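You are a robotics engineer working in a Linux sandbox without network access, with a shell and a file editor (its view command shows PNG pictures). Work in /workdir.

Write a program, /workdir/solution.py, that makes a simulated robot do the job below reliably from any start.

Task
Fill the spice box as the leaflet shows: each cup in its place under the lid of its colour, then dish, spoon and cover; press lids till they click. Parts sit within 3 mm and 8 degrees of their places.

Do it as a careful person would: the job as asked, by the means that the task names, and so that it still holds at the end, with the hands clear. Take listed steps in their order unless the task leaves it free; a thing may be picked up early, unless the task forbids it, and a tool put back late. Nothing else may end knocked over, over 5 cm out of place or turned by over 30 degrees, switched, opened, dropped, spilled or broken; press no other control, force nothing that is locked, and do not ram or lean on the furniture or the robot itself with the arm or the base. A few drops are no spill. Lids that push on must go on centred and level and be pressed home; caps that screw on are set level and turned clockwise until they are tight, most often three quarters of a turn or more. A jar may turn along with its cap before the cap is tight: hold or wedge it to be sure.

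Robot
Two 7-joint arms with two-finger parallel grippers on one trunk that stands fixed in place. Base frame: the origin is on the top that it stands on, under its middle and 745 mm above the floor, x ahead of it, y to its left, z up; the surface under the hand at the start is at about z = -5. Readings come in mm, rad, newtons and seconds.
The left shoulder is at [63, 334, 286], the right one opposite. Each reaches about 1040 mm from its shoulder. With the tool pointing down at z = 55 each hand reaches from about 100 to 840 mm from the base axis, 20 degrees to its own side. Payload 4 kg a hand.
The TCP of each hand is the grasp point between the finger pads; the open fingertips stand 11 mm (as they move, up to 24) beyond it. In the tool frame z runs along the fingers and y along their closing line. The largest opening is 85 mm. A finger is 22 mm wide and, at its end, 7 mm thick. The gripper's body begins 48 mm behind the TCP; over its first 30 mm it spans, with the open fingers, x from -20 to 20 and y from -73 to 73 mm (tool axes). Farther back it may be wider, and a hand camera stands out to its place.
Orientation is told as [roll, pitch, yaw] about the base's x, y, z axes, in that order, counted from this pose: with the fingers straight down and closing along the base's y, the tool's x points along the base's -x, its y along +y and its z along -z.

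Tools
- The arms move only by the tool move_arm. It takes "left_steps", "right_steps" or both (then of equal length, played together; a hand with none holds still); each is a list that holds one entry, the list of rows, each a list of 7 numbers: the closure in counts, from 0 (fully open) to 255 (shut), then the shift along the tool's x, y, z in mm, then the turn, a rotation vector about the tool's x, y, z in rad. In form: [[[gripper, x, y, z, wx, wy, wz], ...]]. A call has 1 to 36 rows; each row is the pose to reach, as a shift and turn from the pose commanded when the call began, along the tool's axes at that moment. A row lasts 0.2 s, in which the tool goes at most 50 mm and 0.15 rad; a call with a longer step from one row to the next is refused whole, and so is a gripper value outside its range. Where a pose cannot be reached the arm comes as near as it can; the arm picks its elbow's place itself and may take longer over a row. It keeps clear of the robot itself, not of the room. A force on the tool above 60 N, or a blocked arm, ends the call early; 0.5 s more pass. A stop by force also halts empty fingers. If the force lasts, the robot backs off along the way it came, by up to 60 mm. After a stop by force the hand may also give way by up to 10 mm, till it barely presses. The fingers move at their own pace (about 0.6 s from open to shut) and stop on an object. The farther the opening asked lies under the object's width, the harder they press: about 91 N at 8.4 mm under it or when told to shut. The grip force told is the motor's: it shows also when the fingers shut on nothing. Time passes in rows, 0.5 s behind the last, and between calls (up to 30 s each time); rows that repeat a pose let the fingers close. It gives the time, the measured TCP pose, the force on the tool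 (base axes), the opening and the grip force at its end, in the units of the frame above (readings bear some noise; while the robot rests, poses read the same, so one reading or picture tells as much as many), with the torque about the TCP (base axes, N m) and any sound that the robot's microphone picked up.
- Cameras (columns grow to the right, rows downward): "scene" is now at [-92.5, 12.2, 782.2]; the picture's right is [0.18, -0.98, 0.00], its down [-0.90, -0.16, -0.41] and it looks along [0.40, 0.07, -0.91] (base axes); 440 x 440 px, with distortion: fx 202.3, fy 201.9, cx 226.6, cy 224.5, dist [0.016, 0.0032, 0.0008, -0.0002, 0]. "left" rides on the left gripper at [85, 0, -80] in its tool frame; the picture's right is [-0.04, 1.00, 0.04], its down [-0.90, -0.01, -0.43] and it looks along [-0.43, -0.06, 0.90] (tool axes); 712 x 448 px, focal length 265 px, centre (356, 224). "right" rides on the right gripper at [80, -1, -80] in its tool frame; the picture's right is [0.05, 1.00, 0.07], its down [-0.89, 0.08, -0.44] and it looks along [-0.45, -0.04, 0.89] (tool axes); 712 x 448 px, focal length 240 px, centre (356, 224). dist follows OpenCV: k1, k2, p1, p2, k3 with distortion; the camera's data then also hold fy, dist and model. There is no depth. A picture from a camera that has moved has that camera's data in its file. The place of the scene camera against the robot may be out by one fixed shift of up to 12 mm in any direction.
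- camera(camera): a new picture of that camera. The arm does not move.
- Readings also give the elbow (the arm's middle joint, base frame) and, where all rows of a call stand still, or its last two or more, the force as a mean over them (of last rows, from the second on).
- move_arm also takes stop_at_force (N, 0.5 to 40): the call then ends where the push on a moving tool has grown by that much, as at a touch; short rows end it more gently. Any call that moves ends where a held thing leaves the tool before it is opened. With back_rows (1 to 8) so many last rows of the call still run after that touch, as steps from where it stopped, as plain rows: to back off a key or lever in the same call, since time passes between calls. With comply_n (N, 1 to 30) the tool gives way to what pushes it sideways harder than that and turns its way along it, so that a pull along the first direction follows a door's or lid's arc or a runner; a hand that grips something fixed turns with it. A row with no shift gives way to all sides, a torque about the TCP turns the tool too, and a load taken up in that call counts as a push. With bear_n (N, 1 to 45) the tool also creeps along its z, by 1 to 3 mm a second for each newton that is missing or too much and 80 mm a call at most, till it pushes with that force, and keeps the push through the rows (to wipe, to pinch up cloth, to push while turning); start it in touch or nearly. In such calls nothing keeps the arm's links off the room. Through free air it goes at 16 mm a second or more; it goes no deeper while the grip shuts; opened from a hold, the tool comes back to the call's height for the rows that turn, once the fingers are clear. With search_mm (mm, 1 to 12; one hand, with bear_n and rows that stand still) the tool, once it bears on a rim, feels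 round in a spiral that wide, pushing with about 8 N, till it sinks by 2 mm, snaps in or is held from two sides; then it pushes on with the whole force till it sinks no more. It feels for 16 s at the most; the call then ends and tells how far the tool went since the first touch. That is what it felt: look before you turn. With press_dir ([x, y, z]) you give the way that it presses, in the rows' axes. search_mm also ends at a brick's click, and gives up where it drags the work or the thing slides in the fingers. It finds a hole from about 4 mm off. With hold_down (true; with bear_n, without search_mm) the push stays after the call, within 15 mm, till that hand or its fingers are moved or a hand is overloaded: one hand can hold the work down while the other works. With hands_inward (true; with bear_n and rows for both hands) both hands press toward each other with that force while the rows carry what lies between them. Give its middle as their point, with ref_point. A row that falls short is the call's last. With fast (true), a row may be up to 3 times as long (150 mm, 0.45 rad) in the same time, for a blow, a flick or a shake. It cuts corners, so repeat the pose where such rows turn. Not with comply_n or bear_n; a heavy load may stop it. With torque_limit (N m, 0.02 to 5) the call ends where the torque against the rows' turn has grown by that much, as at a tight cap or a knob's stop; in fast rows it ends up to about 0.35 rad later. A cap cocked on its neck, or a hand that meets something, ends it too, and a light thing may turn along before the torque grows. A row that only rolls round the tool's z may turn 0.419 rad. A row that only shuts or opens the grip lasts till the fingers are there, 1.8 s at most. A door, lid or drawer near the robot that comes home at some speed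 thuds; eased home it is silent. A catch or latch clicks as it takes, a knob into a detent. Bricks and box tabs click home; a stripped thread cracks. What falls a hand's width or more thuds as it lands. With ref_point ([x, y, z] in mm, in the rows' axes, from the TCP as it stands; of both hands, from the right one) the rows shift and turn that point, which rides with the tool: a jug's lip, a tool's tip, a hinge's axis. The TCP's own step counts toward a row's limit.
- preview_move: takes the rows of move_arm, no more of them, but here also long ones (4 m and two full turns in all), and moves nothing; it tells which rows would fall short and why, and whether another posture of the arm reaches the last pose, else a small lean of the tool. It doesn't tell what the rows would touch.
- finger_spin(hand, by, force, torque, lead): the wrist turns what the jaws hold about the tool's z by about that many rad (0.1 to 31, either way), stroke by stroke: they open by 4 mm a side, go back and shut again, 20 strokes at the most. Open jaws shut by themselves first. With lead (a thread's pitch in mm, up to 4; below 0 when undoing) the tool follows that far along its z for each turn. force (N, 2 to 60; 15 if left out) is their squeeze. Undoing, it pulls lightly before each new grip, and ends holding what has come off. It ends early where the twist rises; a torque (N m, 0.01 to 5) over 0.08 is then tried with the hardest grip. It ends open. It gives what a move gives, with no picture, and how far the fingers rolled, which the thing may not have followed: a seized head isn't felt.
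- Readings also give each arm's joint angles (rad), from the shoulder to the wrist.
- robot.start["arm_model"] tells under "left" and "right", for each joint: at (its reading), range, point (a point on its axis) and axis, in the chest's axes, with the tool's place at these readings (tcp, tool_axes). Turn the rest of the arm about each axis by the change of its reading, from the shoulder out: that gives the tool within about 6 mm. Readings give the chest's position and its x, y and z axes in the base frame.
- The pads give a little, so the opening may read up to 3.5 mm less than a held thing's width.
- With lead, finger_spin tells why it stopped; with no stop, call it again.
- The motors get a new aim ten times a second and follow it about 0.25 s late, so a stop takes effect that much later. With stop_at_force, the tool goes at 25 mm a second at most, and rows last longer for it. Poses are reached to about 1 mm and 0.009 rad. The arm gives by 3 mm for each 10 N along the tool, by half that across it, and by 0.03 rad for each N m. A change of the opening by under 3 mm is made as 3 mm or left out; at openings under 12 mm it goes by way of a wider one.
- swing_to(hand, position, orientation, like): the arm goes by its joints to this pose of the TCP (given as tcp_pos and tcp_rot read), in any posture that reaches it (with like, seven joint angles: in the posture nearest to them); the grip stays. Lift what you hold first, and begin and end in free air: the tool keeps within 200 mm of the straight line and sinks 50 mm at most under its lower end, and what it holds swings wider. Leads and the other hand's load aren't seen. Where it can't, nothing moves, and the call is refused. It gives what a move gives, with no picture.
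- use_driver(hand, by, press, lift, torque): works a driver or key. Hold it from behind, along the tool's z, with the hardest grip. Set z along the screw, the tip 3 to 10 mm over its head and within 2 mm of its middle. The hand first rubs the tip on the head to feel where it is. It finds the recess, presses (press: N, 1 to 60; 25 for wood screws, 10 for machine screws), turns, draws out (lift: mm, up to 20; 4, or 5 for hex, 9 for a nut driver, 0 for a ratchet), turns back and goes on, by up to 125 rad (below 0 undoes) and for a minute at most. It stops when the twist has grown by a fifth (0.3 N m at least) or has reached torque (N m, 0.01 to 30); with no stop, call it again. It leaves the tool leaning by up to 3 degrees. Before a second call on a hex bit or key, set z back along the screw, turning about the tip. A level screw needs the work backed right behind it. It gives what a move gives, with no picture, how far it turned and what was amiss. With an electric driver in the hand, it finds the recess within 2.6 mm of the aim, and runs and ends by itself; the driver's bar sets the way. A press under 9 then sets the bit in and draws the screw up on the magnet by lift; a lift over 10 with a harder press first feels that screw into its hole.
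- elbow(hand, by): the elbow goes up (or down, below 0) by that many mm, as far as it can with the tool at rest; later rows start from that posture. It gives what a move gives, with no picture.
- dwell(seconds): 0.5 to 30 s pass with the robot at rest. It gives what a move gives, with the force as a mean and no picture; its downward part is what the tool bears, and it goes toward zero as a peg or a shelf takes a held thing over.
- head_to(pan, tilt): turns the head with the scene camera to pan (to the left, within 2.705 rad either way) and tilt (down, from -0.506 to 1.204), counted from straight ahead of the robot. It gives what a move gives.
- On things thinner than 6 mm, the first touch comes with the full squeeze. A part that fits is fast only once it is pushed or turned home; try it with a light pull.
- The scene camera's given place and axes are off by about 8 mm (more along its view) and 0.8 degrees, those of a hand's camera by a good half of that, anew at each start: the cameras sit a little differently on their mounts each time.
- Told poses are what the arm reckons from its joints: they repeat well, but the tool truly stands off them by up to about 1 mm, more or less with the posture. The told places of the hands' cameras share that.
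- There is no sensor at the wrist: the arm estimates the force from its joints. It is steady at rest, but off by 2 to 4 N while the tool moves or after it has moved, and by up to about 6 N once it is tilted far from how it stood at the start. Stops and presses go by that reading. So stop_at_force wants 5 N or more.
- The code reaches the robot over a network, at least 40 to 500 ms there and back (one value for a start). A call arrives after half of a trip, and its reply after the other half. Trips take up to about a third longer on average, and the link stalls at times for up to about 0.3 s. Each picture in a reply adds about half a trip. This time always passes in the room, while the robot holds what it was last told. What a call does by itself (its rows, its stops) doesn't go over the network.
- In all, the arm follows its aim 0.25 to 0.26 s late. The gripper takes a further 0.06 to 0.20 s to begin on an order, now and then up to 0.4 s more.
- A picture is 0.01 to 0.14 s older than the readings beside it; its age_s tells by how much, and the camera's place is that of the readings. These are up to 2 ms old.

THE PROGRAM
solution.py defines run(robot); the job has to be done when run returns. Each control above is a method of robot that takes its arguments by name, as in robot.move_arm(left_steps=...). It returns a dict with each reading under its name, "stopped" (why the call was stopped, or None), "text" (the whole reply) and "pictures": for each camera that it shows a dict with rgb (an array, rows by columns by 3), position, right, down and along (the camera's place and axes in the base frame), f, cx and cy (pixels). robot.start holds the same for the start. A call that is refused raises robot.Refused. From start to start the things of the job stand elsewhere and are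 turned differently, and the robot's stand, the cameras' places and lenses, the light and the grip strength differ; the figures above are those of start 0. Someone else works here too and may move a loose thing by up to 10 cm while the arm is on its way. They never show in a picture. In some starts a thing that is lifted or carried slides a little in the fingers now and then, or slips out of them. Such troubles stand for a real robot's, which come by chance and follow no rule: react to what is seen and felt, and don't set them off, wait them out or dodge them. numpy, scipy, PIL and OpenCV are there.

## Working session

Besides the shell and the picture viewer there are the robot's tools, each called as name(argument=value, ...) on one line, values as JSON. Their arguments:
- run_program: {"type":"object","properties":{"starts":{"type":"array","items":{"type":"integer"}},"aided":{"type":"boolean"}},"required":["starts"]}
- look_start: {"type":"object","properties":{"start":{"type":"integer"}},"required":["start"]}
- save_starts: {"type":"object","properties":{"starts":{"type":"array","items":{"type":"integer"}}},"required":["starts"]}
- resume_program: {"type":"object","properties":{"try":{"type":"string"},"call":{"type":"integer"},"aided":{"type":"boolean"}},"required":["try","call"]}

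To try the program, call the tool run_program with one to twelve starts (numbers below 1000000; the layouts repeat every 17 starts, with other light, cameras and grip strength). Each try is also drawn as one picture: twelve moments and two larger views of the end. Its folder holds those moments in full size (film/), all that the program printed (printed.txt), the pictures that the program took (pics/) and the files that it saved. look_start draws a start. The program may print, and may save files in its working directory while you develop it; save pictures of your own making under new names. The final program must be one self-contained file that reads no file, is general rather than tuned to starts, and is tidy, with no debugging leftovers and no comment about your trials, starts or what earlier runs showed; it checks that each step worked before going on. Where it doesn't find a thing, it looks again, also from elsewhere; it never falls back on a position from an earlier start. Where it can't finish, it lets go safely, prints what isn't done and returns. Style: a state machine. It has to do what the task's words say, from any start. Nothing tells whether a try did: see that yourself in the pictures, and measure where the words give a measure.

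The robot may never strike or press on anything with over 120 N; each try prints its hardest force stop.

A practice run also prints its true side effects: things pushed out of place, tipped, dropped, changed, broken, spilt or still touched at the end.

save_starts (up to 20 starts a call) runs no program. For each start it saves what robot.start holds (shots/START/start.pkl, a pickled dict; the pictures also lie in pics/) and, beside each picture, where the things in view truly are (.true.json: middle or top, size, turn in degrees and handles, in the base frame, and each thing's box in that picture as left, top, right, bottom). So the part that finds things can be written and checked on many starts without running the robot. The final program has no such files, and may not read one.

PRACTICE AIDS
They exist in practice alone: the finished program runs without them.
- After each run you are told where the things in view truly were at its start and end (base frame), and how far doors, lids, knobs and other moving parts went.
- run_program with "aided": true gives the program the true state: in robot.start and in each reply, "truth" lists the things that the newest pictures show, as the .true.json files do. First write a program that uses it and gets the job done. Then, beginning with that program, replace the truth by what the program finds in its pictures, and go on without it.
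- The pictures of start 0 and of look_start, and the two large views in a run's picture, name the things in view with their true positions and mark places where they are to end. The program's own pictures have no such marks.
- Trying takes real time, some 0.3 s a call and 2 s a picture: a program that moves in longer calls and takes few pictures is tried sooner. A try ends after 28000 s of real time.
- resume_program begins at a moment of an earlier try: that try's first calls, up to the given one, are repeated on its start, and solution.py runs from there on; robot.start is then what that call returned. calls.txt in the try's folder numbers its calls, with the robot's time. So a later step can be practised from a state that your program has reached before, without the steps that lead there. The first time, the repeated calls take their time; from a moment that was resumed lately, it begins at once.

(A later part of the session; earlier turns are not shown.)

```bash
cd /workdir && cat src/h_bench.py
```

```text
# ---------------------------------------------------------------- what is known

class Bench:
    """What is known of the room, of the set's parts, and of where the leaflet wants them."""

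    def __init__(self, board):
        self.board, self.leaflet = board, None
        self.size = Estimate([1.0], [0.05])
        self.whites = {}
        self.bearings = {}
        self.parts = {}
        self.last_seen = {}
        self.fitted, self.mirages = [], []
        self.box_lost = False

    @property
    def tin(self):
        return self.parts["tin"]

    @property
    def box_top(self):
        """The part by which the box is seen from above."""
        return self.parts[next((name for name in ("cover", "dish") if name in self.fitted), "tin")]

    @property
    def ceiling(self):
        """The height above which hands and loads travel."""
        return max([self.board.values[2] + 70] + [part.centre[2] + part.TOP for part in self.parts.values()]) + 15

    def solids(self, skip=(), bounded=True):
        frame, far = self.board.frame, 3000
        bounds = [Box(frame, (WORK_ZONE[0], -far, -far), (far, far, far)),
                  Box(frame, (-far, WORK_ZONE[1], -far), (far, far, far)),
                  Box(frame, (-far, -far, -far), (far, -WORK_ZONE[2], far))]
        if self.leaflet is None:
            return bounds + [Box(frame, (-far, -far, -far), (far, far, 90)),
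                             Box(frame @ pose((165, 0, 0), turn([0, -0.96, 0])), (0, -280, -300), (335, 320, 0))]
        sheet, board = np.array(LEAFLET_SIZE) / 2 + 4, self.board.values[4:] / 2
        room = [Box(frame, (-far, -far, -far), (far, far, -BOARD_THICK)), Box(frame, (*-board, -far), (*board, 0)),
                Box(self.leaflet.frame, (*-sheet, -300), (*sheet, 4))]
        parts = [solid for name, part in self.parts.items() if name not in skip for solid in part.solids()]
        return bounds * bounded + room + parts

    def steps(self):
        """The names of the parts to be fitted, step by step; within a step their order is free."""
        ring = sorted((c for c in COLOURS if self.bearings.get(c) is not None), key=self.bearings.get)
        middle = [c for c in COLOURS if c not in ring]
        return [[f"{c} cup" for c in middle], [f"{c} cup" for c in ring], [f"{c} lid" for c in middle + ring],
                ["dish"], ["spoon"], ["cover"]]

    def undone(self):
        steps = [[name for name in step if name not in self.fitted] for step in self.steps()]
        return [step for step in steps if step]

    def missing(self):
        return [name for step in self.undone() for name in step if name not in self.parts]

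    def slot(self, colour):
        """Where the middle of the rim of that colour's cup belongs."""
        angle = self.bearings[colour]
        return self.tin.place((0 if angle is None else Tin.RING * heading(angle)) + UP * (Cup.FOOT - Tin.FLOOR))

    def place_of(self, part):
        """The pose in which a part belongs."""
        if isinstance(part, Cup):
            return pose(self.slot(part.colour))
        below, rise = {Lid: (f"{part.colour} cup", Lid.DISC), Dish: ("tin", Dish.FLANGE),
                       Spoon: ("dish", Spoon.FOOT - Dish.FLOOR), Cover: ("dish", Cover.DISC)}[type(part)]
        return pose(self.parts[below].centre + UP * rise * part.scale, turn(UP * self.bearings.get(part.name, 0.0)))

    def aim_for(self, part):
        """Its place; for a cup, moved a little to where the wall and the other cups leave it most room."""
        place = self.place_of(part)
        if not isinstance(part, Cup):
            return place
        shifts = level_grid(pose(), *[np.linspace(-1.2, 1.2, 13)] * 2).reshape(-1, 3)
        others = [self.parts[f"{c} cup"].centre if f"{c} cup" in self.fitted else self.slot(c)
                  for c in COLOURS if c != part.colour]
        spans = np.linalg.norm((place[:3, 3] + shifts[:, None] - [self.tin.centre, *others])[..., :2], axis=2)
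        room = np.minimum((Tin.INNER - Cup.RADIUS) * part.scale - spans[:, 0],
                          spans[:, 1:].min(axis=1) - 2 * Cup.RADIUS * part.scale)
        return shifted(place, shifts[np.argmax(room - 0.3 * np.linalg.norm(shifts, axis=1))])

    def in_place(self, part, limit=PLACE_LIMIT):
        place = self.place_of(part)
        askew = tilt_of(part.frame) if part.ROUND else angle_between(part.frame, place)
        return np.linalg.norm(part.centre - place[:3, 3]) < limit and askew < TURN_LIMIT

    def note(self, view):
        """Tells a view which parts stand in it."""
        view.screens = {name: part.solids()[0] for name, part in self.parts.items()}
        return view

    def forget(self, name):
        self.last_seen[name] = self.parts.pop(name).centre

    def doubt(self, name):
        """Gives up a sighting. That of a toppled part may have been false, so the like of it counts less from now."""
        if self.parts[name].is_toppled:
            self.mirages.append(self.parts.pop(name))
        else:
            self.forget(name)

    def tones(self, part, patch, view):
        """The colours that a view shows on a patch of a part, as shares of the paper's white."""
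        return view.colours(part.place(patch[:, :3]), part) / self.whites[view.mount]

    def colour_gaps(self, part):
        """How far the part's looks lie from each colour that its kind comes in."""
        seen = {}
        for view in part.views:
            for surface, patch in part.patches(part.local(view.eye)).items():
                seen.setdefault(surface, []).extend(self.tones(part, patch, view))
        gaps = [tone_gaps(np.median(tones, axis=0), surface) for surface, tones in seen.items() if len(tones) > 15]
        return np.mean(gaps, axis=0) if gaps else np.full(len(part.COLOURS), 0.3 * bool(seen))

    def credit(self, part, quality):
        """What a sighting is worth: nothing unless it is clear, rests on something, and isn't that of a known part."""
        solids = self.solids(bounded=False) + TRUNK
        core = beads(part.place(circle(0.6 * part.RADIUS, -part.FOOT / 2, 8)[:, :3]), 0)
        gap = clearance(part.beads(), solids) + 1
        rivals = [known for known in self.parts.values() if abs(known.RADIUS - part.RADIUS) < 5
                  and np.linalg.norm(known.centre - part.centre) < part.RADIUS / 2]
        second = sorted(support(part, [view]) for view in part.views)[-2:][0]
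        real = (min(quality, 1.3 * second) >= part.LEAST_SUPPORT and clearance(core, solids) > -3 and gap < 10
                and all(type(known) is not type(part) and support(known, part.views) < quality for known in rivals))
        unsteady = np.clip(abs(tilt_of(part.frame) - part.nearest_rest) - 0.3, 0, 0.3)
        doubts = sum(flat_distance(part.middle, old.middle) < 40 and part.frame[:3, 2] @ old.frame[:3, 2] > 0.8
                     for old in self.mirages)
        return real * (quality - 0.02 * max(abs(gap) - 3, 0) - 0.5 * unsteady - 0.15 * doubts)

    def standing(self, kind, views, plan, count):
        """Sightings of parts of a kind that stand on a level grid of points, by their edges."""
        solids, plan = self.solids(bounded=False) + TRUNK, plan + UP * kind.FOOT * self.tin.scale
        hints = [kind(self.size, point, yaw)
                 for _, point, yaw in sightings(kind(self.size), plan_grains(views, plan), plan, 60)
                 if clearance(beads([point - UP * (kind.FOOT - 7)], 0), solids) > -1]
        return [locate(hint, shown) for hint in hints[:count] if (shown := best_views(hint, views))]

    def spots(self, colour, views, plan):
        """Where something of a colour seems to lie on a level grid of points, other than the known things."""
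        solids = self.solids(bounded=False) + TRUNK
        return [point for point in colour_spots(colour, views, self.whites, plan[::2, ::2] + UP * 20)
                if clearance(beads([point], 0), solids) > 0][:3 + min(len(self.mirages), 4)]

    def fallen(self, kind, colour, views, plan):
        """Sightings of a part of a kind, however it lies on a level grid of points, by its colour."""
        hints = [kind(self.size, point) for point in (self.spots(colour, views, plan) if kind.FALLS else ())]
        return [seen for hint in hints if (shown := best_views(hint, views, 3, 0.4))
                for seen in locate_fallen(hint, shown)]

    def sifted(self, seen):
        """The best of the sightings at each place, after its credit."""
        found, credited = [], [(self.credit(part, quality), part) for quality, part in seen]
        for credit, part in sorted(credited, key=lambda pair: -pair[0]):
            if credit > 0 and all(flat_distance(part.middle, other.middle) > 30 for _, other in found):
                found.append((credit, part))
        return found

    def name_them(self, found, wanted):
        """Takes on those of the found parts that look like the wanted colours (indices) of their kind."""
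        gaps = np.array([self.colour_gaps(part) for _, part in found])
        worth = ([[quality - 0.15] for quality, _ in found] - 3 * gaps + 2 * gaps.min(axis=1, keepdims=True))[:, wanted]
        for row, column in zip(*linear_sum_assignment(np.maximum(worth, 0), maximize=True)):
            if worth[row, column] > 0:
                part = found[row][1]
                part.colour = part.COLOURS[wanted[column]]
                self.parts[part.name] = part
                self.settle(part)

    def plan_of(self, xs, ys, level=-BOARD_THICK / 2):
        """A level grid over a region of the board's frame."""
        return level_grid(self.board.frame, np.arange(*xs, 2), np.arange(*ys, 2), level)

    def take_stock(self, views, plan, after_fall=False):
        """Looks for the missing parts on a level grid of points."""
        for kind, spare in ((Cover, 3), (Dish, 3), (Spoon, 4), (Cup, 3), (Lid, 3), (Cup, 14), (Lid, 14)):
            wanted = [i for i, c in enumerate(kind.COLOURS) if kind(self.size, colour=c).name not in self.parts]
            seen = self.standing(kind, [self.note(view) for view in views], plan, spare + len(wanted)) if wanted else []
            for colour in wanted if after_fall and spare < 10 else ():
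                seen += self.fallen(kind, colour, views, plan)
            if found := self.sifted(seen):
                self.name_them(found, wanted)

    def mouth_likeness(self, cup, view):
        """How much more the end that is taken for a cup's mouth looks like steel and spice than like its paint."""
        own, likeness = COLOURS.index(cup.colour), 0.0
        for surface, patch in cup.mouth(cup.local(view.eye)):
            tones = self.tones(cup, patch, view)
            if len(tones) > 5:
                paints = np.minimum(tone_gaps(tones, "lid"), tone_gaps(tones, "wall"))
                bare = paints[:, COLOURS.index("white")] if surface == "steel" else tone_gaps(tones, surface)[:, own]
                likeness += np.mean(paints[:, own] - bare)
        return likeness

    def confirm(self, part, view):
        """Refits a loose part with a new view; tells whether that shows it about where it was thought to be."""
        quality, trial = locate(part, [view], 6.0)
        gaps, leeway = self.colour_gaps(trial), 0.3 if part.is_toppled else 0.15
        if quality < part.LEAST_SUPPORT or gaps[part.COLOURS.index(part.colour)] > gaps.min() + leeway:
            return False
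        moved = np.linalg.norm(np.cross(trial.centre - part.centre, unit(view.eye - part.centre))) > 3
        part.views = [view] + ([] if moved else best_views(part, part.views, 3))
        part.frame = trial.frame
        fit([(part, seen) for seen in part.views], (3, 2, 1.4, 1))
        self.settle(part)
        if isinstance(part, Cup):
            reverse = part.end_over_end()
            if self.mouth_likeness(reverse, view) > self.mouth_likeness(part, view) + 0.1:
                part.frame = reverse.frame
        return True

    def settle(self, part):
        """Refits a part as resting on the board or the top, unless an edge or another part may tip it."""
        tilt, axes = part.nearest_rest, part.frame[:3, :3]
        axes = turn_between(axes[:, 2], heading(bearing(axes[:, 2])) * np.sin(tilt) + UP * np.cos(tilt)) @ axes
        surface = self.board.values[2] - BOARD_THICK * (self.board.inset(part.beads()[:, :3].mean(axis=0)) < 12)
        rise = part.resting(UP * surface, axes).centre[2] - part.centre[2]
        sight = part.centre - np.mean([view.eye for view in part.views], axis=0)
        rested = part.at(pose(part.centre + sight * rise / sight[2], axes))
        rested.spread[2:5] = 0.1, 0, 0
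        quality, _ = best_fit([rested], part.views, (4, 3, 2, 1.4, 1))
        if (clearance(rested.beads(), self.solids([part.name], bounded=False)) > -3
                and quality > 0.6 * support(part, part.views, 0.1)):
            part.frame = rested.frame

    def move_box(self, shift, angle=0.0):
        """Shifts the box with all that is fitted, and turns that round the tin's axis."""
        motion = pose(self.tin.centre + shift, turn(UP * angle)) @ pose(-self.tin.centre)
        for name in ["tin"] + self.fitted:
            self.parts[name].frame = motion @ self.parts[name].frame
        self.turn_places(angle)

    def turn_places(self, angle):
        self.bearings = {name: None if way is None else way + angle for name, way in self.bearings.items()}

    def cup_tops(self):
        """What is seen of each cup in the open tin: its lid if it has one, else itself."""
        tops = {self.parts[name].colour: self.parts[name] for name in self.fitted}
        return [] if None in tops else list(tops.values())

    def cup_error(self, top):
        return (top.centre - self.slot(top.colour)) * [1, 1, 0]

    def follow_ring(self):
        """Turns the places round the tin's axis to where the ring of cups stands."""
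        turns = [wrap(bearing(top.centre - self.tin.centre) - self.bearings[top.colour])
                 for top in self.cup_tops() if self.bearings[top.colour] is not None]
        self.turn_places(np.mean(turns or 0))

    def confirm_box(self, view):
        """Refits the box, and the open cups in it, with a new view; tells whether that shows it where it was."""
        top = self.box_top.at(self.box_top.frame)
        top.spread = np.array([5, 5, 0.1, 0, 0, 0])
        fit([(top, view)], (4, 3, 2, 1.4, 1, 1))
        self.box_lost = support(top, [view], 0.07) < 0.25
        if not self.box_lost:
            self.move_box(top.centre - self.box_top.centre)
            for cup in self.cup_tops():
                if isinstance(cup, Cup):
                    refit_level(cup, [view])
        return not self.box_lost

    def find_box(self, views):
        """Looks for the box round where it was, and how the cups in it are turned; tells whether it is found."""
        top, span = self.box_top, np.arange(-260, 260, 2)
        plan = level_grid(pose(top.centre), span, span)
        for view in views:
            view.screens = {}
        hints = [top.at(pose(point)) for _, point, _ in sightings(top, plan_grains(views, plan), plan, 2)]
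        for hint in hints:
            hint.spread[2:5] = 0.1, 0, 0
        quality, found = best_fit(hints, views, (8, 6, 4, 3, 2, 1)) if hints else (0.0, top)
        self.box_lost = quality < top.LEAST_SUPPORT or abs(found.centre[2] - top.centre[2]) > 12
        if self.box_lost:
            return False
        self.move_box(found.centre - top.centre)
        views = [self.note(view) for view in views]
        self.move_box(0.0, max(np.radians(np.arange(-180, 180, 3)), key=lambda angle: self.ring_likeness(angle, views)))
        for cup_top in self.cup_tops():
            refit_level(cup_top, views)
        self.follow_ring()
        return True

    def ring_likeness(self, angle, views):
        """How well the cups' edges and colours are met if the tin has turned by this angle."""
        motion, total = pose(self.tin.centre, turn(UP * angle)) @ pose(-self.tin.centre), -0.05 * abs(angle)
        for top in self.cup_tops():
            turned = top.at(motion @ top.frame)
            turned.views = views
            total += np.mean([agreement(turned, view, np.zeros((1, 3))) for view in views])
            total -= self.colour_gaps(turned)[COLOURS.index(top.colour)]
        return total
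```

```bash
cd /workdir && cat src/k_job.py
```

```text
# ---------------------------------------------------------------- the job

class Job:
    """The state machine: each state is a method that does one thing, checks it, and returns the next state."""

    def __init__(self, robot):
        self.rig = Rig(robot)
        self.bench = self.pilot = self.planner = None
        self.pad_views, self.views = [], []
        self.transfer = self.hold = self.seat = None
        self.drop = 0.0
        self.not_found = set()
        self.setbacks = self.tries = 0
        self.nudges = Counter()
        self.cups_measured = False

    def run(self):
        state = self.prepare
        while state:
            try:
                state = state()
            except (Setback, self.rig.robot.Refused) as trouble:
                print(f"Setback in {state.__name__}: {trouble}")
                self.setbacks += 1
                state = self.recover if self.setbacks < MOST_SETBACKS + 2 * MOST_TRIES else self.report

    @property
    def arm(self):
        return self.transfer.arm

    @property
    def part(self):
        return self.transfer.part

    # -------- getting to know the bench

    def prepare(self):
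        """Finds how the hands' cameras sit and where the board lies, and clears the arms away."""
        board, clearness = find_board(self.rig.look())
        if clearness < 0.3:
            self.rig.call("head_to", pan=(0.0, 0.5, -0.5)[self.setbacks % 3], tilt=1.0)
            raise Setback("the board is not to be seen")
        self.bench = Bench(board)
        self.pilot = Pilot(self.rig, self.bench)
        self.planner = Planner(self.pilot)
        for arm in self.rig.arms:
            picture = self.rig.robot.start["pictures"][arm.side]
            self.pad_views.append((Pads(arm.read("width")), View(picture, arm.mount, arm.pose)))
            seat_camera(*self.pad_views[-1])
            self.views.append(arm.look(picture))
            self.pilot.choose_home(arm)
        return self.survey

    def tour(self, spots):
        """Views from above of these spots of the board's frame, and of the board's middle."""
        frame, views = self.bench.board.frame, []
        for arm in self.rig.arms:
            for spot in apply(frame, [(x, y, 0) for x, y in spots]):
                if flat_distance(spot, arm.shoulder) < flat_distance(spot, self.rig.other(arm).shoulder):
                    views.append(self.pilot.look_at(spot, 330, arms=[arm]))
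            for roll, y in ((-1.3, 90), (1.3, -90)):
                views.append(self.pilot.look_at(apply(frame, (20, y, 30)), 300, arms=[arm], roll=roll))
        return [view for view in views if view]

    def survey(self):
        """Looks over the bench, and finds the tin, the scale of the set, and the leaflet."""
        bench, frame = self.bench, self.bench.board.frame
        self.views = views = self.views[:2] + self.tour(SURVEY_SPOTS)
        ahead = self.pilot.look_at(apply(frame, (290, -30, 160)), 290, frame[:3, :3] @ [0.75, 0, -0.66])
        tin = gauge_tin(bench.board, bench.size, views)
        self.calibrate([(tin, view) for view in best_views(tin, views, 9)], (8, 6, 5, 4, 3, 3, 2, 2, 1.4, 1))
        if support(tin, best_views(tin, views)) < Tin.LEAST_SUPPORT:
            raise Setback("the tin is not to be seen")
        board = refine_board(bench.board, tin.centre[2] - Tin.FOOT * tin.scale, views)
        views += filter(None, [ahead])
        clearness, leaflet = find_leaflet(board, views[:2] + views[-2:])
        whites = {arm.mount: paper_white(leaflet, [view for view in views if view.mount is arm.mount])
                  for arm in self.rig.arms}
        if clearness < 0.4 or any(white is None for white in whites.values()):
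            raise Setback("the leaflet is not to be seen")
        bench.board, bench.leaflet, bench.whites, bench.parts = board, leaflet, whites, {"tin": tin}
        bench.take_stock(views, bench.plan_of(*SURVEY_REGION))
        self.calibrate([(part, view) for part in bench.parts.values() for view in best_views(part, views, 6)],
                       (2, 1.4, 1, 1))
        return self.read_leaflet

    def calibrate(self, pairs, reaches):
        """Fits parts to views together with the scale of the set and the seats of the hands' cameras."""
        fit(pairs + self.pad_views * 3, reaches, [self.bench.size] + [arm.mount for arm in self.rig.arms])

    def study(self, drawing, read):
        """Reads a drawing from the newest view; if that fails, from views that are aimed at it."""
        leaflet = self.bench.leaflet
        for distance in (None, 300, 240):
            if distance:
                aimed = self.pilot.look_at(leaflet.place((*drawing, 0)), distance, -leaflet.frame[:3, 2])
                self.views += filter(None, [aimed])
            view = self.views[-1]
            fit([(leaflet, seen) for seen in self.views[:2] + [view] * 3], (4, 2, 1.4))
            white = paper_white(leaflet, [view])
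            in_sight = view.sees(leaflet.place(circle(36, 0, 24)[:, :3] + (*drawing, 0)))[1].all()
            if in_sight and white is not None and (reading := read(leaflet, view, white)):
                return reading
        raise Setback("the leaflet can't be read")

    def read_leaflet(self):
        """Reads where each colour belongs, and which way the spoon is to point."""
        self.bench.bearings = self.study(DRAWN_LIDS, read_ring) | self.study(DRAWN_SPOON, read_spoon)
        self.bench.turn_places(bearing(self.bench.leaflet.frame[:3, 0]))
        return self.choose

    def look_round(self, point, distance):
        """Views of a point from two sides, which change from setback to setback."""
        rolls = wrap(np.array([-1.0, 1.0]) + 0.8 * self.setbacks)
        return [view for roll in rolls if (view := self.pilot.look_at(point, distance, roll=roll))]

    def search_box(self):
        """Finds the box again."""
        self.bench.find_box(self.look_round(self.bench.tin.centre, 300))
        if self.bench.box_lost:
            raise Setback("the box is not to be seen")
        return self.choose

    def sought(self):
        return [name for name in self.bench.missing() if name not in self.not_found]

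    def search(self):
        """Looks for the missing parts round where they were last: on the top, then on what stands there."""
        bench = self.bench
        for name in self.sought():
            if name in bench.last_seen and name not in bench.parts:
                x, y, _ = apply(inverse(bench.board.frame), bench.last_seen[name])
                views = self.look_round(apply(bench.board.frame, (x, y, 20)), 290)
                for level in (-4, 12, 26, 40, 58, 74):
                    if views and name not in bench.parts:
                        bench.take_stock(views, bench.plan_of((x - 230, x + 230), (y - 230, y + 230), level), True)
        return self.search_widely if self.sought() else self.choose

    def search_widely(self):
        """Looks for the missing parts all over the bench, then along its ends."""
        views = []
        for spots, region in ((SURVEY_SPOTS, SURVEY_REGION), (OUTER_SPOTS, OUTER_REGION)):
            views += self.tour(spots)
            self.bench.take_stock(views, self.bench.plan_of(*region), True)
            if not self.sought():
                return self.choose
        self.not_found = set(self.bench.missing())
        self.setbacks += 3
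        raise Setback(f"not to be seen: {', '.join(self.bench.missing())}")

    # -------- moving one part

    def choose(self):
        """Plans the next transfer of the first step that is not done."""
        bench, self.transfer = self.bench, None
        if not bench.undone() or self.setbacks > MOST_SETBACKS:
            return self.withdraw
        if not bench.bearings:
            return self.read_leaflet if bench.leaflet else self.survey
        if bench.box_lost:
            return self.search_box
        if self.sought():
            return self.search
        step = bench.undone()[0]
        if step == ["dish"] and not self.cups_measured:
            return self.measure_cups
        for top in sorted(bench.cup_tops(), key=lambda top: -np.linalg.norm(bench.cup_error(top))):
            limit = NUDGE_LIMIT if step == ["dish"] else PLACE_LIMIT if step[0].endswith("cup") else np.inf
            if np.linalg.norm(bench.cup_error(top)) > limit and self.nudges[top.name] < MOST_NUDGES:
                self.nudges[top.name] += 1
                self.transfer = self.planner.nudge(top)
                if self.transfer:
                    return self.nudge
        for plan, name in itertools.product((self.planner.plan, self.planner.make_room), step):
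            self.transfer = plan(bench.parts[name]) if name in bench.parts else None
            if self.transfer:
                return self.approach
        self.not_found -= set(step)
        for name in set(step) & set(bench.parts):
            bench.doubt(name)
        raise Setback(f"no hand can get at the {step[0]}")

    def hover(self):
        arm, pick = self.arm, self.transfer.pick
        arm.opening = self.transfer.grip.opening
        if not self.pilot.travel(arm, backed_off(pick, HOVER), [pick]):
            self.planner.failed.append(pick)
            raise Setback(f"the {arm.side} arm finds no way to the {self.part.name}")

    def gripping_pose(self):
        """The planned pick, moved along with the part to where that was seen last."""
        grip = self.transfer.grip
        return aligned(self.transfer.pick @ inverse(grip.tool), self.part) @ grip.tool

    def approach(self):
        """Goes over the part and looks whether it is still there, with room for the hand."""
        arm, part, before = self.arm, self.part, self.part.frame
        self.hover()
        if not self.bench.confirm(part, self.bench.note(arm.look())):
            self.bench.doubt(part.name)
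            raise Setback(f"the {part.name} is no longer where it was")
        room = self.pilot.margin(arm, [backed_off(self.gripping_pose(), 3)], arm.hand_beads(arm.opening),
                                 self.pilot.solids(arm, [part.name]))
        if (np.linalg.norm(part.centre - before[:3, 3]) > 6 or angle_between(before, aligned(before, part)) > 0.15
                or room < -0.5):
            raise Setback(f"the {part.name} lies a little differently")
        return self.grasp

    def feel_to(self, goal, step, leeway):
        """Moves slowly till the hand is there or touches something; tells whether it came within leeway of the goal.

        The force reading wavers, so an early touch is felt for a second time.
        """
        way = unit(goal[:3, 3] - self.arm.aim[:3, 3])
        for _ in range(2):
            self.arm.go(goal, step, stop_at_force=TOUCH_FORCE)
            if (goal[:3, 3] - self.arm.pose[:3, 3]) @ way <= leeway:
                return True
        return False

    def is_holding(self):
        width = self.transfer.grip.width
        return max(width - 4, 2.5) < self.arm.read("width") < width + 2.5

    def take_hold(self):
        """Lowers the fingers round the grip, shuts them and checks the width."""
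        arm, part, grip = self.arm, self.part, self.transfer.grip
        tool = self.gripping_pose()
        near = backed_off(tool, 20)
        came_near = arm.follow(straight(arm.aim, near, 16) + [near])
        arm.trim()
        if not (came_near and self.feel_to(backed_off(tool, -grip.sink), 2.5, 1.5 * grip.sink + 2.5)):
            raise Setback(f"the fingers met something on their way to the {part.name}")
        arm.set_opening(0)
        if not self.is_holding():
            raise Setback(f"the fingers shut to {arm.read('width')} mm on the {part.name}")

    def let_go(self):
        """Opens the fingers and draws them up."""
        arm = self.arm
        arm.set_opening(self.transfer.grip.release)
        clear, away = (backed_off(arm.aim, height) for height in (14, 75))
        arm.follow(straight(arm.aim, clear, 7)[:-1] + straight(clear, away, 22) + [away])

    def grasp(self):
        """Takes the part and lifts it a little."""
        arm, part = self.arm, self.part
        self.bench.forget(part.name)
        self.planner.failed.append(self.transfer.pick)
        self.take_hold()
        self.planner.failed.pop()
        self.hold, self.tries = Hold(part, self.transfer.grip), 0
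        arm.load = part.at(self.hold.frame).beads()
        if not arm.go(backed_off(arm.aim, 15), 8):
            raise Setback(f"the {part.name} did not come up: {self.rig.readings['stopped']}")
        return self.carry

    def carry(self):
        """Brings the part over where it is to go."""
        arm, put = self.arm, self.transfer.put
        if not self.pilot.travel(arm, self.planner.overlook(put, self.part.at(put @ self.hold.frame)), [put]):
            self.planner.failed.append(put)
            raise Setback(f"the {arm.side} arm finds no way with the {self.part.name}")
        return self.sight

    def sight(self):
        """Sees how the part sits in the fingers, and where the box stands."""
        arm, part, hold = self.arm, self.part, self.hold
        view = self.bench.note(arm.look())
        if not self.is_holding() or (fit_hold(hold, view) < LEAST_HOLD_SUPPORT and self.transfer.fitting):
            raise Setback(f"the {part.name} is not seen in the fingers")
        arm.load = part.at(hold.frame).beads()
        view.hide_solid(apply(view.tool, arm.load[:, :3]))
        if self.transfer.fitting and not self.bench.confirm_box(view):
            self.bench.find_box([view])
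            raise Setback("the box is no longer where it was")
        if hold.has_slid:
            raise Setback(f"the {part.name} has slid in the fingers")
        return self.line_up

    def line_up(self):
        """Lowers the part to just over where it is to rest, keeping off the tin's wall."""
        arm, part, bench, fitting = self.arm, self.part, self.bench, self.transfer.fitting
        planned = self.transfer.put @ inverse(self.transfer.grip.tool)
        goal = part.at(bench.aim_for(part) if fitting else planned)
        self.seat = aligned(planned, goal) @ inverse(self.hold.frame)
        self.drop = self.transfer.drop and self.transfer.drop - self.hold.values[1]
        entry = shifted(self.seat, UP * (part.DIP * part.scale + 5))
        inward = (bench.tin.centre - goal.centre) * [0.1, 0.1, 0] * fitting
        over = shifted(entry, inward + UP * max(0.0, arm.aim[2, 3] - entry[2, 3]))
        if not arm.follow(through([arm.aim, over, shifted(entry, inward), entry], 14) + [entry]):
            raise Setback(f"the {part.name} was stopped over its place: {self.rig.readings['stopped']}")
        arm.trim()
        return self.press if fitting and part.CLICKS else self.set_down

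    def set_down(self):
        """Lowers the part till it rests; where the fingers have no room beside a cup, till they are over the rims."""
        past = -self.drop if self.drop else 2.5
        if not self.feel_to(shifted(self.seat, -UP * past), 2.2, max(past, 0) + 6) and self.is_holding():
            self.planner.failed.append(self.transfer.put)
            raise Setback(f"the {self.part.name} met something over its place")
        return self.release

    def press(self):
        """Sets a lid on and pushes, harder step by step and against the arm's sideways give, till it clicks."""
        arm, unloaded = self.arm, self.arm.read("ft_force")[2]
        self.rig.sounds = ""
        if not self.feel_to(shifted(self.seat, -UP * 2), 2.2, self.part.DIP * self.part.scale + 4):
            raise Setback(f"the {self.part.name} met something over its place")
        start, touch, depth, give = arm.aim, arm.pose[:3, 3], 0.0, np.zeros(3)
        while not self.rig.heard_click() and arm.read("ft_force")[2] - unloaded < PRESS_FORCE and depth < 28:
            depth += 2.5
            arm.follow([shifted(start, -(UP + give) * (depth - lag)) for lag in (1.2, 0, 0)])
            give += (arm.pose[:3, 3] - touch) * [1, 1, 0] / depth
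        arm.go(shifted(start, UP * (arm.pose[2, 3] - start[2, 3])), 5)
        if not self.rig.heard_click():
            raise Setback(f"the {self.part.name} does not click")
        return self.release

    def release(self):
        """Leaves the part where it rests."""
        arm, part = self.arm, self.part
        part.frame, part.views = shifted(arm.pose @ self.hold.frame, -UP * self.drop), []
        self.bench.parts[part.name] = part
        self.hold, arm.load = None, arm.load[:0]
        self.let_go()
        if self.transfer.fitting:
            return self.inspect
        if tilt_of(part.frame) > 0.2:
            self.bench.forget(part.name)
        self.setbacks += 1
        return self.choose

    def inspect(self):
        """Looks whether the part sits in its place."""
        bench, part = self.bench, self.part
        view = bench.note(self.arm.look())
        if part.RADIUS < Tin.INNER:
            bench.confirm_box(view)
        part.frame = levelled(part.frame, bench.place_of(part)[2, 3])
        seen = refit_level(part, [view])
        if not part.CLICKS and not (seen and bench.in_place(part, 6 if isinstance(part, Cup) else PLACE_LIMIT)):
            bench.forget(part.name)
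            raise Setback(f"the {part.name} is not seen in its place")
        bench.fitted.append(part.name)
        self.setbacks = 0
        self.planner.failed.clear()
        return self.choose

    def measure_cups(self):
        """Measures from two sides where the closed cups stand, before the dish hides them."""
        bench, errors = self.bench, {}
        for view in self.look_round(bench.tin.centre, 190):
            if not bench.confirm_box(view):
                raise Setback("the box is no longer where it was")
            for lid in bench.cup_tops():
                if refit_level(lid, [view]):
                    errors.setdefault(lid, []).append(bench.cup_error(lid))
        for lid, seen in errors.items():
            lid.frame = shifted(lid.frame, np.mean(seen, axis=0) - bench.cup_error(lid))
        bench.follow_ring()
        self.cups_measured = True
        return self.choose

    def nudge(self):
        """Slides a cup that stands off its place into it."""
        bench, top = self.bench, self.part
        self.cups_measured = False
        self.hover()
        if not bench.confirm_box(bench.note(self.arm.look())):
            raise Setback("the box is no longer where it was")
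        self.take_hold()
        self.feel_to(shifted(self.arm.aim, -bench.cup_error(top)), 1, np.inf)
        top.frame = shifted(top.frame, -bench.cup_error(top))
        self.let_go()
        bench.confirm_box(bench.note(self.arm.look()))
        return self.choose

    # -------- trouble and the end

    def lose_hold(self):
        self.bench.last_seen[self.part.name] = (self.arm.pose @ self.hold.frame)[:3, 3]
        self.hold, self.arm.load = None, self.arm.load[:0]

    def recover(self):
        """Finds out whether the hand still holds its part, and backs off."""
        if self.bench is None:
            return self.prepare
        if self.transfer:
            self.rig.call("dwell", seconds=0.5)
            if self.hold and not self.is_holding():
                self.lose_hold()
            if not self.hold:
                self.arm.set_opening(max(self.arm.opening, self.arm.read("width") + 6 * (self.arm.opening == 0)))
        for arm in self.rig.arms:
            self.pilot.rise(arm)
        return self.rethink if self.hold else self.choose

    def rethink(self):
        """A part that is still held gets two more tries at its place; then it is put aside for a new grip."""
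        self.tries += 1
        self.hold = Hold(self.part, self.hold.as_grip())
        held = {(self.arm, self.hold.grip): [Stance(0.0, self.arm.aim)]}
        again = self.tries < 3 and self.transfer.fitting and not self.bench.box_lost
        onward = (again and self.planner.to_place(self.part, held)) or self.planner.to_free_spot(self.part, held)
        if not onward or self.tries > MOST_TRIES:
            return self.lay_down
        self.transfer = onward
        return self.carry

    def lay_down(self):
        """Lowers what is held till it rests, and lets go."""
        lowest = carried(self.arm.aim, self.arm.load)[:, 2].min()
        self.feel_to(shifted(self.arm.aim, UP * (self.bench.board.values[2] - BOARD_THICK - 3 - lowest)), 3, 14)
        self.lose_hold()
        self.let_go()
        return self.choose

    def withdraw(self):
        """Takes the hands away."""
        for arm in self.rig.arms:
            self.pilot.rise(arm)
            self.pilot.park(arm)
        return self.report

    def report(self):
        undone = sum(self.bench.undone(), []) if self.bench else ["all parts"]
        print(f"Not fitted: {', '.join(undone)}." if undone else "The spice box is filled and closed.")


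def run(robot):
    Job(robot).run()
```

```bash
cd /workdir && cat src/j_plan.py; cat dev_log.py; cat util.py
```

```text
# ---------------------------------------------------------------- planning a transfer

Stance = namedtuple("Stance", "cost tool drop", defaults=[0.0])
Transfer = namedtuple("Transfer", "part arm grip pick put drop fitting cost")


def cheapest(options):
    return min(options, key=lambda option: option.cost, default=None)


def backed_off(tool, by):
    """A pose drawn back as nearly upward as the planes of the pads allow."""
    return shifted(tool, by * unit(UP - tool[:3, 1] * tool[2, 1]))


def aligned(frame, part):
    """The part's pose; for a round one, turned about its axis to lie nearest to the given frame."""
    axes = turn_between(frame[:3, 2], part.frame[:3, 2]) @ frame[:3, :3]
    return pose(part.centre, axes) if part.ROUND else part.frame


class Planner:
    """Chooses the arm, the grip and the poses for moving a part: to its place, or else to a free spot on the way."""

    def __init__(self, pilot):
        self.pilot, self.bench, self.arms = pilot, pilot.bench, pilot.rig.arms
        self.failed = []

    def failures_at(self, tool):
        return sum(flat_distance(tool[:3, 3], bad[:3, 3]) < 20 and angle_between(tool, bad) < 0.5
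                   for bad in self.failed)

    def overlook(self, tool, part):
        """The pose from which the hand sees both what it holds and where it will set that down."""
        return shifted(tool, UP * (self.bench.ceiling - part.beads()[:, 2].min()) - 30 * heading(bearing(tool[:3, 0])))

    def stances(self, arm, part, grip, putting):
        """The clear poses, cheapest first, in which an arm takes or leaves a part that stands like this one."""
        axes = part.frame[:3, :3]
        spins = [turn(UP * (bearing(axes[2]) + k * np.pi / 12)) for k in range(24)] if part.ROUND else [np.eye(3)]
        tools = [pose(part.centre, spin @ axes if putting else axes @ spin) @ grip.tool for spin in spins]
        tools = [tool for tool in tools if tool[2, 2] < -0.45 and abs(tool[2, 1]) < 0.45 and arm.slack(tool) > 0]
        if not tools:
            return []
        solids = self.pilot.solids(arm, skip=[part.name])
        solids = [s for s in solids if not isinstance(s, Drum) or s.distance(part.centre) < 220]
        screens = [known.solids()[0] for name, known in self.bench.parts.items() if name != part.name]
        hand = arm.hand_beads(grip.release if putting else grip.opening)
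        rim = part.place(circle(part.RADIUS, 0, 16)[:, :3])
        drops = range(0, 18, 2) if putting and grip.for_fitting and isinstance(part, Cup) else [0]
        found = []
        for tool in tools:
            above = self.overlook(tool, part) if putting else backed_off(tool, HOVER)
            ease = min(arm.ease(tool), arm.ease(above))
            room = self.pilot.margin(arm, [above], hand, solids) if ease > 0 else 0
            for drop in drops if room > 4 else ():
                lowest = backed_off(tool, drop + (0.5 if drop else 3))
                margin = self.pilot.margin(arm, [lowest, backed_off(lowest, 20)], hand, solids)
                if margin >= 1:
                    cost = (grip.risk + 3 / min(margin, 12) + 20 / room + 15 / (ease + 5) + 0.1 * drop
                            + 2 * abs(tool[2, 1]) + 0.2 * abs(arm.to_polar(tool)[5]) + 3 * self.failures_at(tool)
                            + 3 * hidden(rim, apply(above, arm.camera[:3, 3]), screens).mean())
                    found.append(Stance(cost, tool, drop))
                    break
        return sorted(found, key=lambda stance: stance.cost)

    def transfers(self, part, picks, goal, fitting, extra_cost=0.0):
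        """The ways to bring a part, from one of these picks, to stand like goal."""
        for (arm, grip), takes in picks.items():
            puts = self.stances(arm, goal, grip, True) if takes else []
            for take, put in itertools.product(takes[:10], puts[:10]):
                roll = abs(arm.to_polar(take.tool)[5] - arm.to_polar(put.tool)[5])
                cost = take.cost + put.cost + (0.15 + np.hypot(*put.tool[:2, 2])) * roll + 0.7 * self.pilot.is_home(arm)
                yield Transfer(part, arm, grip, take.tool, put.tool, put.drop, fitting, cost + extra_cost)

    def free_spots(self, part):
        """Points of the board or the top before it, clear of all else; those on the part's way to the tin first."""
        board, solids = self.bench.board, self.bench.solids([part.name]) + TRUNK
        reach = np.ptp(part.at(pose()).beads()[:, 0]) / 2 + 15 * part.is_toppled
        space = np.concatenate([circle(r, 4, 24)[:, :3] for r in np.arange(reach + 25, 0, -16)])
        shunned = [part.centre] + [bad[:3, 3] for bad in self.failed]
        spots = []
        for point in level_grid(board.frame, np.arange(-300, 130, 25), np.arange(-500, 501, 25)).reshape(-1, 3):
            inset = board.inset(point)
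            point = point - UP * BOARD_THICK * (inset < 0)
            if (abs(inset) > reach + 8 and all(flat_distance(point, other) > 50 for other in shunned)
                    and clearance(beads(space + point, 3), solids) > 0):
                spots.append(point)
        return sorted(spots, key=lambda spot: sum(flat_distance(spot, end.centre) for end in (part, self.bench.tin)))

    def picks(self, part, fitting):
        return {(arm, grip): self.stances(arm, part, grip, False)
                for arm in self.arms for grip in part.grips() if grip.for_fitting or not fitting}

    def to_place(self, part, picks):
        return cheapest(self.transfers(part, picks, part.at(self.bench.place_of(part)), True))

    def to_free_spot(self, part, picks):
        """A transfer to a spot where a hand can take the part, righting it on the way if need be.

        If the part is due, it must be possible to fit it from there, and the cost of that is counted in.
        """
        upright = levelled(part.frame, 0)[:3, :3]
        leaning = [turn([0, sign * tilt, 0]) for tilt in part.TILTS for sign in (1, -1)]
        spots = self.free_spots(part) if any(picks.values()) else []
        for spot in spots[:10] + spots[10:160:3]:
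            goals = [part.resting(spot, axes) for axes in (leaning if part.is_toppled else [upright])]
            relay = cheapest(transfer for goal in goals
                             for transfer in self.transfers(part, picks, goal, False, 8 * tilt_of(goal.frame)))
            there = part.resting(spot, upright)
            next_picks = self.picks(there, True) if relay else {}
            if part.name not in self.bench.undone()[0] and any(next_picks.values()):
                return relay
            if any(next_picks.values()) and (onward := self.to_place(there, next_picks)):
                return relay._replace(cost=relay.cost + onward.cost)
        return None

    def plan(self, part):
        """The next transfer that gets a part nearer to being fitted, or None."""
        direct = self.to_place(part, self.picks(part, True))
        if direct and direct.cost < PLAIN_COST:
            return direct
        return cheapest(filter(None, [direct, self.to_free_spot(part, self.picks(part, False))]))

    def nudge(self, part):
        """A way to take hold of a fitted part where it stands, or None."""
        return cheapest(Transfer(part, arm, grip, takes[0].tool, None, 0, True, takes[0].cost)
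                        for (arm, grip), takes in self.picks(part, True).items() if takes)

    def make_room(self, part):
        """A transfer that takes a loose neighbour away from a part, or None."""
        for name, other in self.bench.parts.items():
            if name not in ["tin", part.name] + self.bench.fitted and clearance(part.beads(), other.solids()) < 40:
                transfer = self.to_free_spot(other, self.picks(other, False))
                if transfer:
                    return transfer
        return None


import pickle as _pk, time as _time, traceback as _tb
class _Logged:
    def __init__(s, robot):
        s._r = robot; s.start = robot.start; s.Refused = robot.Refused; s.log = [('start', {}, s._slim(robot.start))]; s.truth = {}; s._t(robot.start)
    def _slim(s, r):
        r = dict(r)
        if r.get('pictures'): r['pictures'] = {c: {**p, 'rgb': cv2.imencode('.png', p['rgb'])[1]} for c, p in r['pictures'].items()}
        return r
    def _t(s, r):
        for t in r.get('truth') or []: s.truth[t['name']] = t
    def __getattr__(s, n):
        f = getattr(s._r, n)
        def g(**kw):
            try: r = f(**kw)
            except s.Refused as e:
                s.log.append((n, kw, {'refused': str(e)})); print('REFUSED', n, str(e)[:200]); raise
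            s.log.append((n, kw, s._slim(r))); s._t(r); return r
        return g
_run = run
def run(robot):
    global ROBOT
    ROBOT = r = _Logged(robot)
    try: _run(r)
    except Exception: print(_tb.format_exc()[-1500:])
    finally: _pk.dump(r.log, open('log.pkl', 'wb')); _pk.dump(_SN, open('snap.pkl', 'wb'))
np.set_printoptions(suppress=True, precision=1, linewidth=200)
def _true(part):
    for n, t in ROBOT.truth.items():
        w = n.split()
        if (w[0] + ' ' + w[-1] if w[-1] in ('cup', 'lid') else w[-1]) == part.name: return t
def _err(part):
    t = _true(part)
    return t and ((part.place([29.5, 0, 1.2]) if type(part) is Spoon else part.place([0, 0, (part.TOP - part.FOOT) / 2])) - t['centre'], round(np.degrees(tilt_of(part.frame))), t['tilt'])
def _fmt(e): return '' if not e else f'err{e[0]} tilt {e[1]}/{e[2]}'
def _wrap(name):
    f = getattr(Job, name)
    def g(self):
        n0 = len(ROBOT.log) - 1
        _snap(self, name, n0)
        try: return f(self)
        finally:
            try:
                t = self.transfer; x = ''
                if name == 'choose' and t: x = f'{t.part.name} {t.arm.side} risk {t.grip.risk:.1f} w {t.grip.width:.1f} drop {t.drop} cost {t.cost:.1f} {"" if t.fitting else "RELAY"}'
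                if name in ('approach', 'inspect'): x = _fmt(_err(t.part)) + f' sup {support(t.part, t.part.views[:1]):.2f}'
                if name == 'inspect': x += f' off {t.part.centre - self.bench.place_of(t.part)[:3, 3]}'
                if name == 'grasp': x = f'width {t.arm.read("width")} f {t.arm.read("finger_force")}'
                if name == 'sight' and self.hold: x = f'hold {self.hold.values * [1, 1, 57, 57]} q {_Q[0]:.2f} held {_fmt(_err(t.part.at(t.arm.pose @ self.hold.frame)))} tin {_fmt(_err(self.bench.tin))}'
                if name in ('measure_cups', 'nudge'): x = ' '.join(p.colour[:3] + str(self.bench.cup_error(p)[:2]) for p in self.bench.cup_tops())
                if name in ('set_down', 'press'): x = f'dz {t.arm.pose[:3, 3] - self.seat[:3, 3]} F {t.arm.read("ft_force")} {self.rig.sounds}'
                if name in ('survey', 'search'): x = f's {self.bench.tin.scale:.3f} n {len(self.bench.parts)}'
                if name not in ('carry', 'release', 'line_up'): print(f'#{n0} {self.rig.readings["time_s"]:.0f}s {name} {x}')
            except Exception as e: print('dbg', name, repr(e))
    g.__name__ = name; setattr(Job, name, g)
for _n in 'survey search search_widely rethink lay_down search_box sight measure_cups nudge choose approach grasp carry line_up set_down press release inspect recover'.split(): _wrap(_n)
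import builtins as _b
_OUT = []
def print(*a):
    s = ' '.join(map(str, a)); _OUT.append(s); open('out.txt', 'w').write('\n'.join(_OUT) + '\n')
    if not s.startswith(('#', 'Setback')): _b.print(s[-600:] if 'Trace' in s or 'File' in s else s[:50])
_Q = [0]; _fh = fit_hold
def fit_hold(h, v):
    _Q[0] = _fh(h, v); return _Q[0]
_SN = []
def _snap(j, name, n):
    b, A, t = j.bench, j.rig.arms, j.transfer
    if b and b.leaflet: _SN.append(copy.deepcopy(dict(n=n, name=name, board=b.board.values, leaflet=b.leaflet.values, size=b.size.values, whites=[b.whites[a.mount] for a in A], bearings=b.bearings,
        parts={k: (type(p).__name__, p.colour, p.frame) for k, p in b.parts.items()}, last=b.last_seen, fitted=b.fitted, arms=[(a.mount.values, a.home, a.aim, a.opening, a.load) for a in A], failed=j.planner.failed,
        transfer=t and (type(t.part).__name__, t.part.colour, t.part.frame, A.index(t.arm), t.grip.__dict__, *t[3:]), hold=j.hold and j.hold.values)))
_mc = Job.measure_cups
def _mc2(self):
    r = _mc(self); b = self.bench; t0 = _true(b.tin)
    if t0: print('# true_off', ' '.join(str(round(float(np.linalg.norm((np.array(_true(p)['centre']) - t0['centre'] - b.slot(p.colour) + b.tin.centre)[:2])), 1)) for p in b.cup_tops() if _true(p)))
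    return r
_mc2.__name__ = 'measure_cups'; Job.measure_cups = _mc2
import pickle,json,numpy as np,cv2
def truth(s):
    th={}
    for c in ['scene','left','right']:
        for t in json.load(open(f'/workdir/shots/{s}/pics/000_{c}.true.json'))['things']: th[t['name']]=t
    return th
def start(s): return pickle.load(open(f'/workdir/shots/{s}/start.pkl','rb'))
def mont(ims,cols=2,out='/workdir/tmp/a.png',scale=1.0):
    ims=[cv2.imread(i) if isinstance(i,str) else i for i in ims]
    h=max(i.shape[0] for i in ims); w=max(i.shape[1] for i in ims)
    rows=(len(ims)+cols-1)//cols
    M=np.zeros((rows*h,cols*w,3),np.uint8)
    for k,i in enumerate(ims):
        if i.ndim==2: i=np.dstack([i]*3)
        M[k//cols*h:k//cols*h+i.shape[0],k%cols*w:k%cols*w+i.shape[1]]=i
    if scale!=1: M=cv2.resize(M,None,fx=scale,fy=scale,interpolation=cv2.INTER_CUBIC if scale>1 else cv2.INTER_AREA)
    cv2.imwrite(out,M)
np.set_printoptions(suppress=True,linewidth=200)
def log(run):
    L=pickle.load(open(f'/workdir/runs/{run}/log.pkl','rb'))
    for n,kw,r in L:
        for p in (r.get('pictures') or {}).values(): p['rgb']=cv2.imdecode(p['rgb'],-1)
    return L
RUNS=['013_start4','013_start6','013_start7','013_start14','013_start20','014_start0','014_start1','014_start5','014_start8','014_start13','014_start33']
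def load(run,F):
    import types
    L=log(run); rig=F.Rig(types.SimpleNamespace(start=L[0][2])); T={}; views=[]; pads=[]
    for a in rig.arms:
        v=F.View(L[0][2]['pictures'][a.side],a.mount,a.pose); P=F.Pads(a.read('width')); F.seat_camera(P,v); pads.append((P,v))
    end=False
    for n,kw,r in L:
        if 'left_tcp_pos' in r: rig.readings=r
        for t in r.get('truth') or []: T[t['name']]=t
        end|=n=='head_to'
        for a in rig.arms:
            if a.side in (r.get('pictures') or {}) and not end: views.append(a.look(r['pictures'][a.side]))
    return L,rig,views,pads,T
def short(n):
    w=n.split()
    if w[-1] in('cup','lid'): return w[0]+' '+w[-1]
    return w[-1]
def crop(F,v,shape,size=260,pad=1.25,draw=True):
    c=shape.outline(v); px,sh=v.sees(shape.place(c[:,:3],v)); lo,hi=px.min(0),px.max(0); m=(lo+hi)/2; k=size/(pad*(hi-lo).max())
    im=cv2.warpAffine(v.rgb[...,::-1],np.array([[k,0,size/2-k*m[0]],[0,k,size/2-k*m[1]]]),(size,size),flags=cv2.INTER_CUBIC)
    if draw:
        for p in px[sh]: cv2.circle(im,tuple(np.round((p-m)*k+size/2).astype(int)),1,(255,0,255),-1)
    return im
def true_centre(F,n,t,s):
    K={'cup':F.Cup,'lid':F.Lid,'tin':F.Tin,'dish':F.Dish,'cover':F.Cover,'spoon':F.Spoon}.get(n.split()[-1])
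    return K, (np.array(t['centre'])+[0,0,(K.FOOT-K.TOP)/2*s] if K else None)
def surveyed(run,F):
    L,rig,views,pads,T=load(run,F)
    rig.readings=L[0][2]; board,q=F.find_board(rig.look(L[0][2]['pictures']['scene']))
    job=F.Job.__new__(F.Job); job.rig=rig; job.bench=b=F.Bench(board); job.pilot=F.Pilot(rig,b); job.planner=F.Planner(job.pilot); job.pad_views=pads
    for a in rig.arms: job.pilot.choose_home(a)
    job.views=views[:2]; job.tour=lambda s:views[2:-1]; job.pilot.look_at=lambda *a,**k:views[-1]; job.setbacks=0
    job.survey(); job.read_leaflet(); T={**truth(int(run.split('start')[1])),**T}
    return job,b,views,T
def sub(path, old, new):
    s=open(path).read(); assert s.count(old)==1,(path,old,s.count(old)); open(path,'w').write(s.replace(old,new))
def restore(run,n,F,name=None):
    import types
    L=log(run); S=[s for s in pickle.load(open(f'/workdir/runs/{run}/snap.pkl','rb')) if s['n']<=n and name in (None,s['name'])][-1]
    job=F.Job(types.SimpleNamespace(start=L[0][2])); rig=job.rig
    b=job.bench=F.Bench(F.Board(0,0,0)); b.board.values[:]=S['board']; b.leaflet=F.Leaflet((0,0,0),0); b.leaflet.values[:]=S['leaflet']; b.size.values[:]=S['size']
    b.bearings,b.last_seen,b.fitted=S['bearings'],S['last'],S['fitted']
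    mk=lambda K,c,f: getattr(F,K)(b.size,colour=c).at(f)
    b.parts={k:mk(*v) for k,v in S['parts'].items()}
    for a,w,v in zip(rig.arms,S['whites'],S['arms']): a.mount.values[:],a.home,a.aim,a.opening,a.load=v; b.whites[a.mount]=w
    job.pilot=F.Pilot(rig,b); job.planner=F.Planner(job.pilot); job.planner.failed=S['failed']; t=S['transfer']
    if t:
        g=F.Grip.__new__(F.Grip); g.__dict__={'swivels':t[0]=='Spoon' and t[4]['width']>15,**t[4]}; p=mk(*t[:3]); job.transfer=F.Transfer(b.parts.get(p.name,p),rig.arms[t[3]],g,*t[5:])
        if S['hold'] is not None: job.hold=F.Hold(job.part,g,S['hold'][:3])
    def at(i): rig.readings=[r for _,_,r in L[:i+1] if 'left_tcp_pos' in r][-1]
    def view(i):
        while not L[i][2].get('pictures'): i+=1
        at(i); (c,p),=L[i][2]['pictures'].items(); v=b.note(rig.arms[c=='right'].look(p)); v.truth={short(t['name']):t for t in L[i][2].get('truth') or []}; v.i=i; at(n); return v
    at(n); return job,b,view,L
def between(path,a,b,new):
    s=open(path).read(); i=s.index(a); j=s.index(b,i) if b else len(s); open(path,'w').write(s[:i]+new+s[j:])
```

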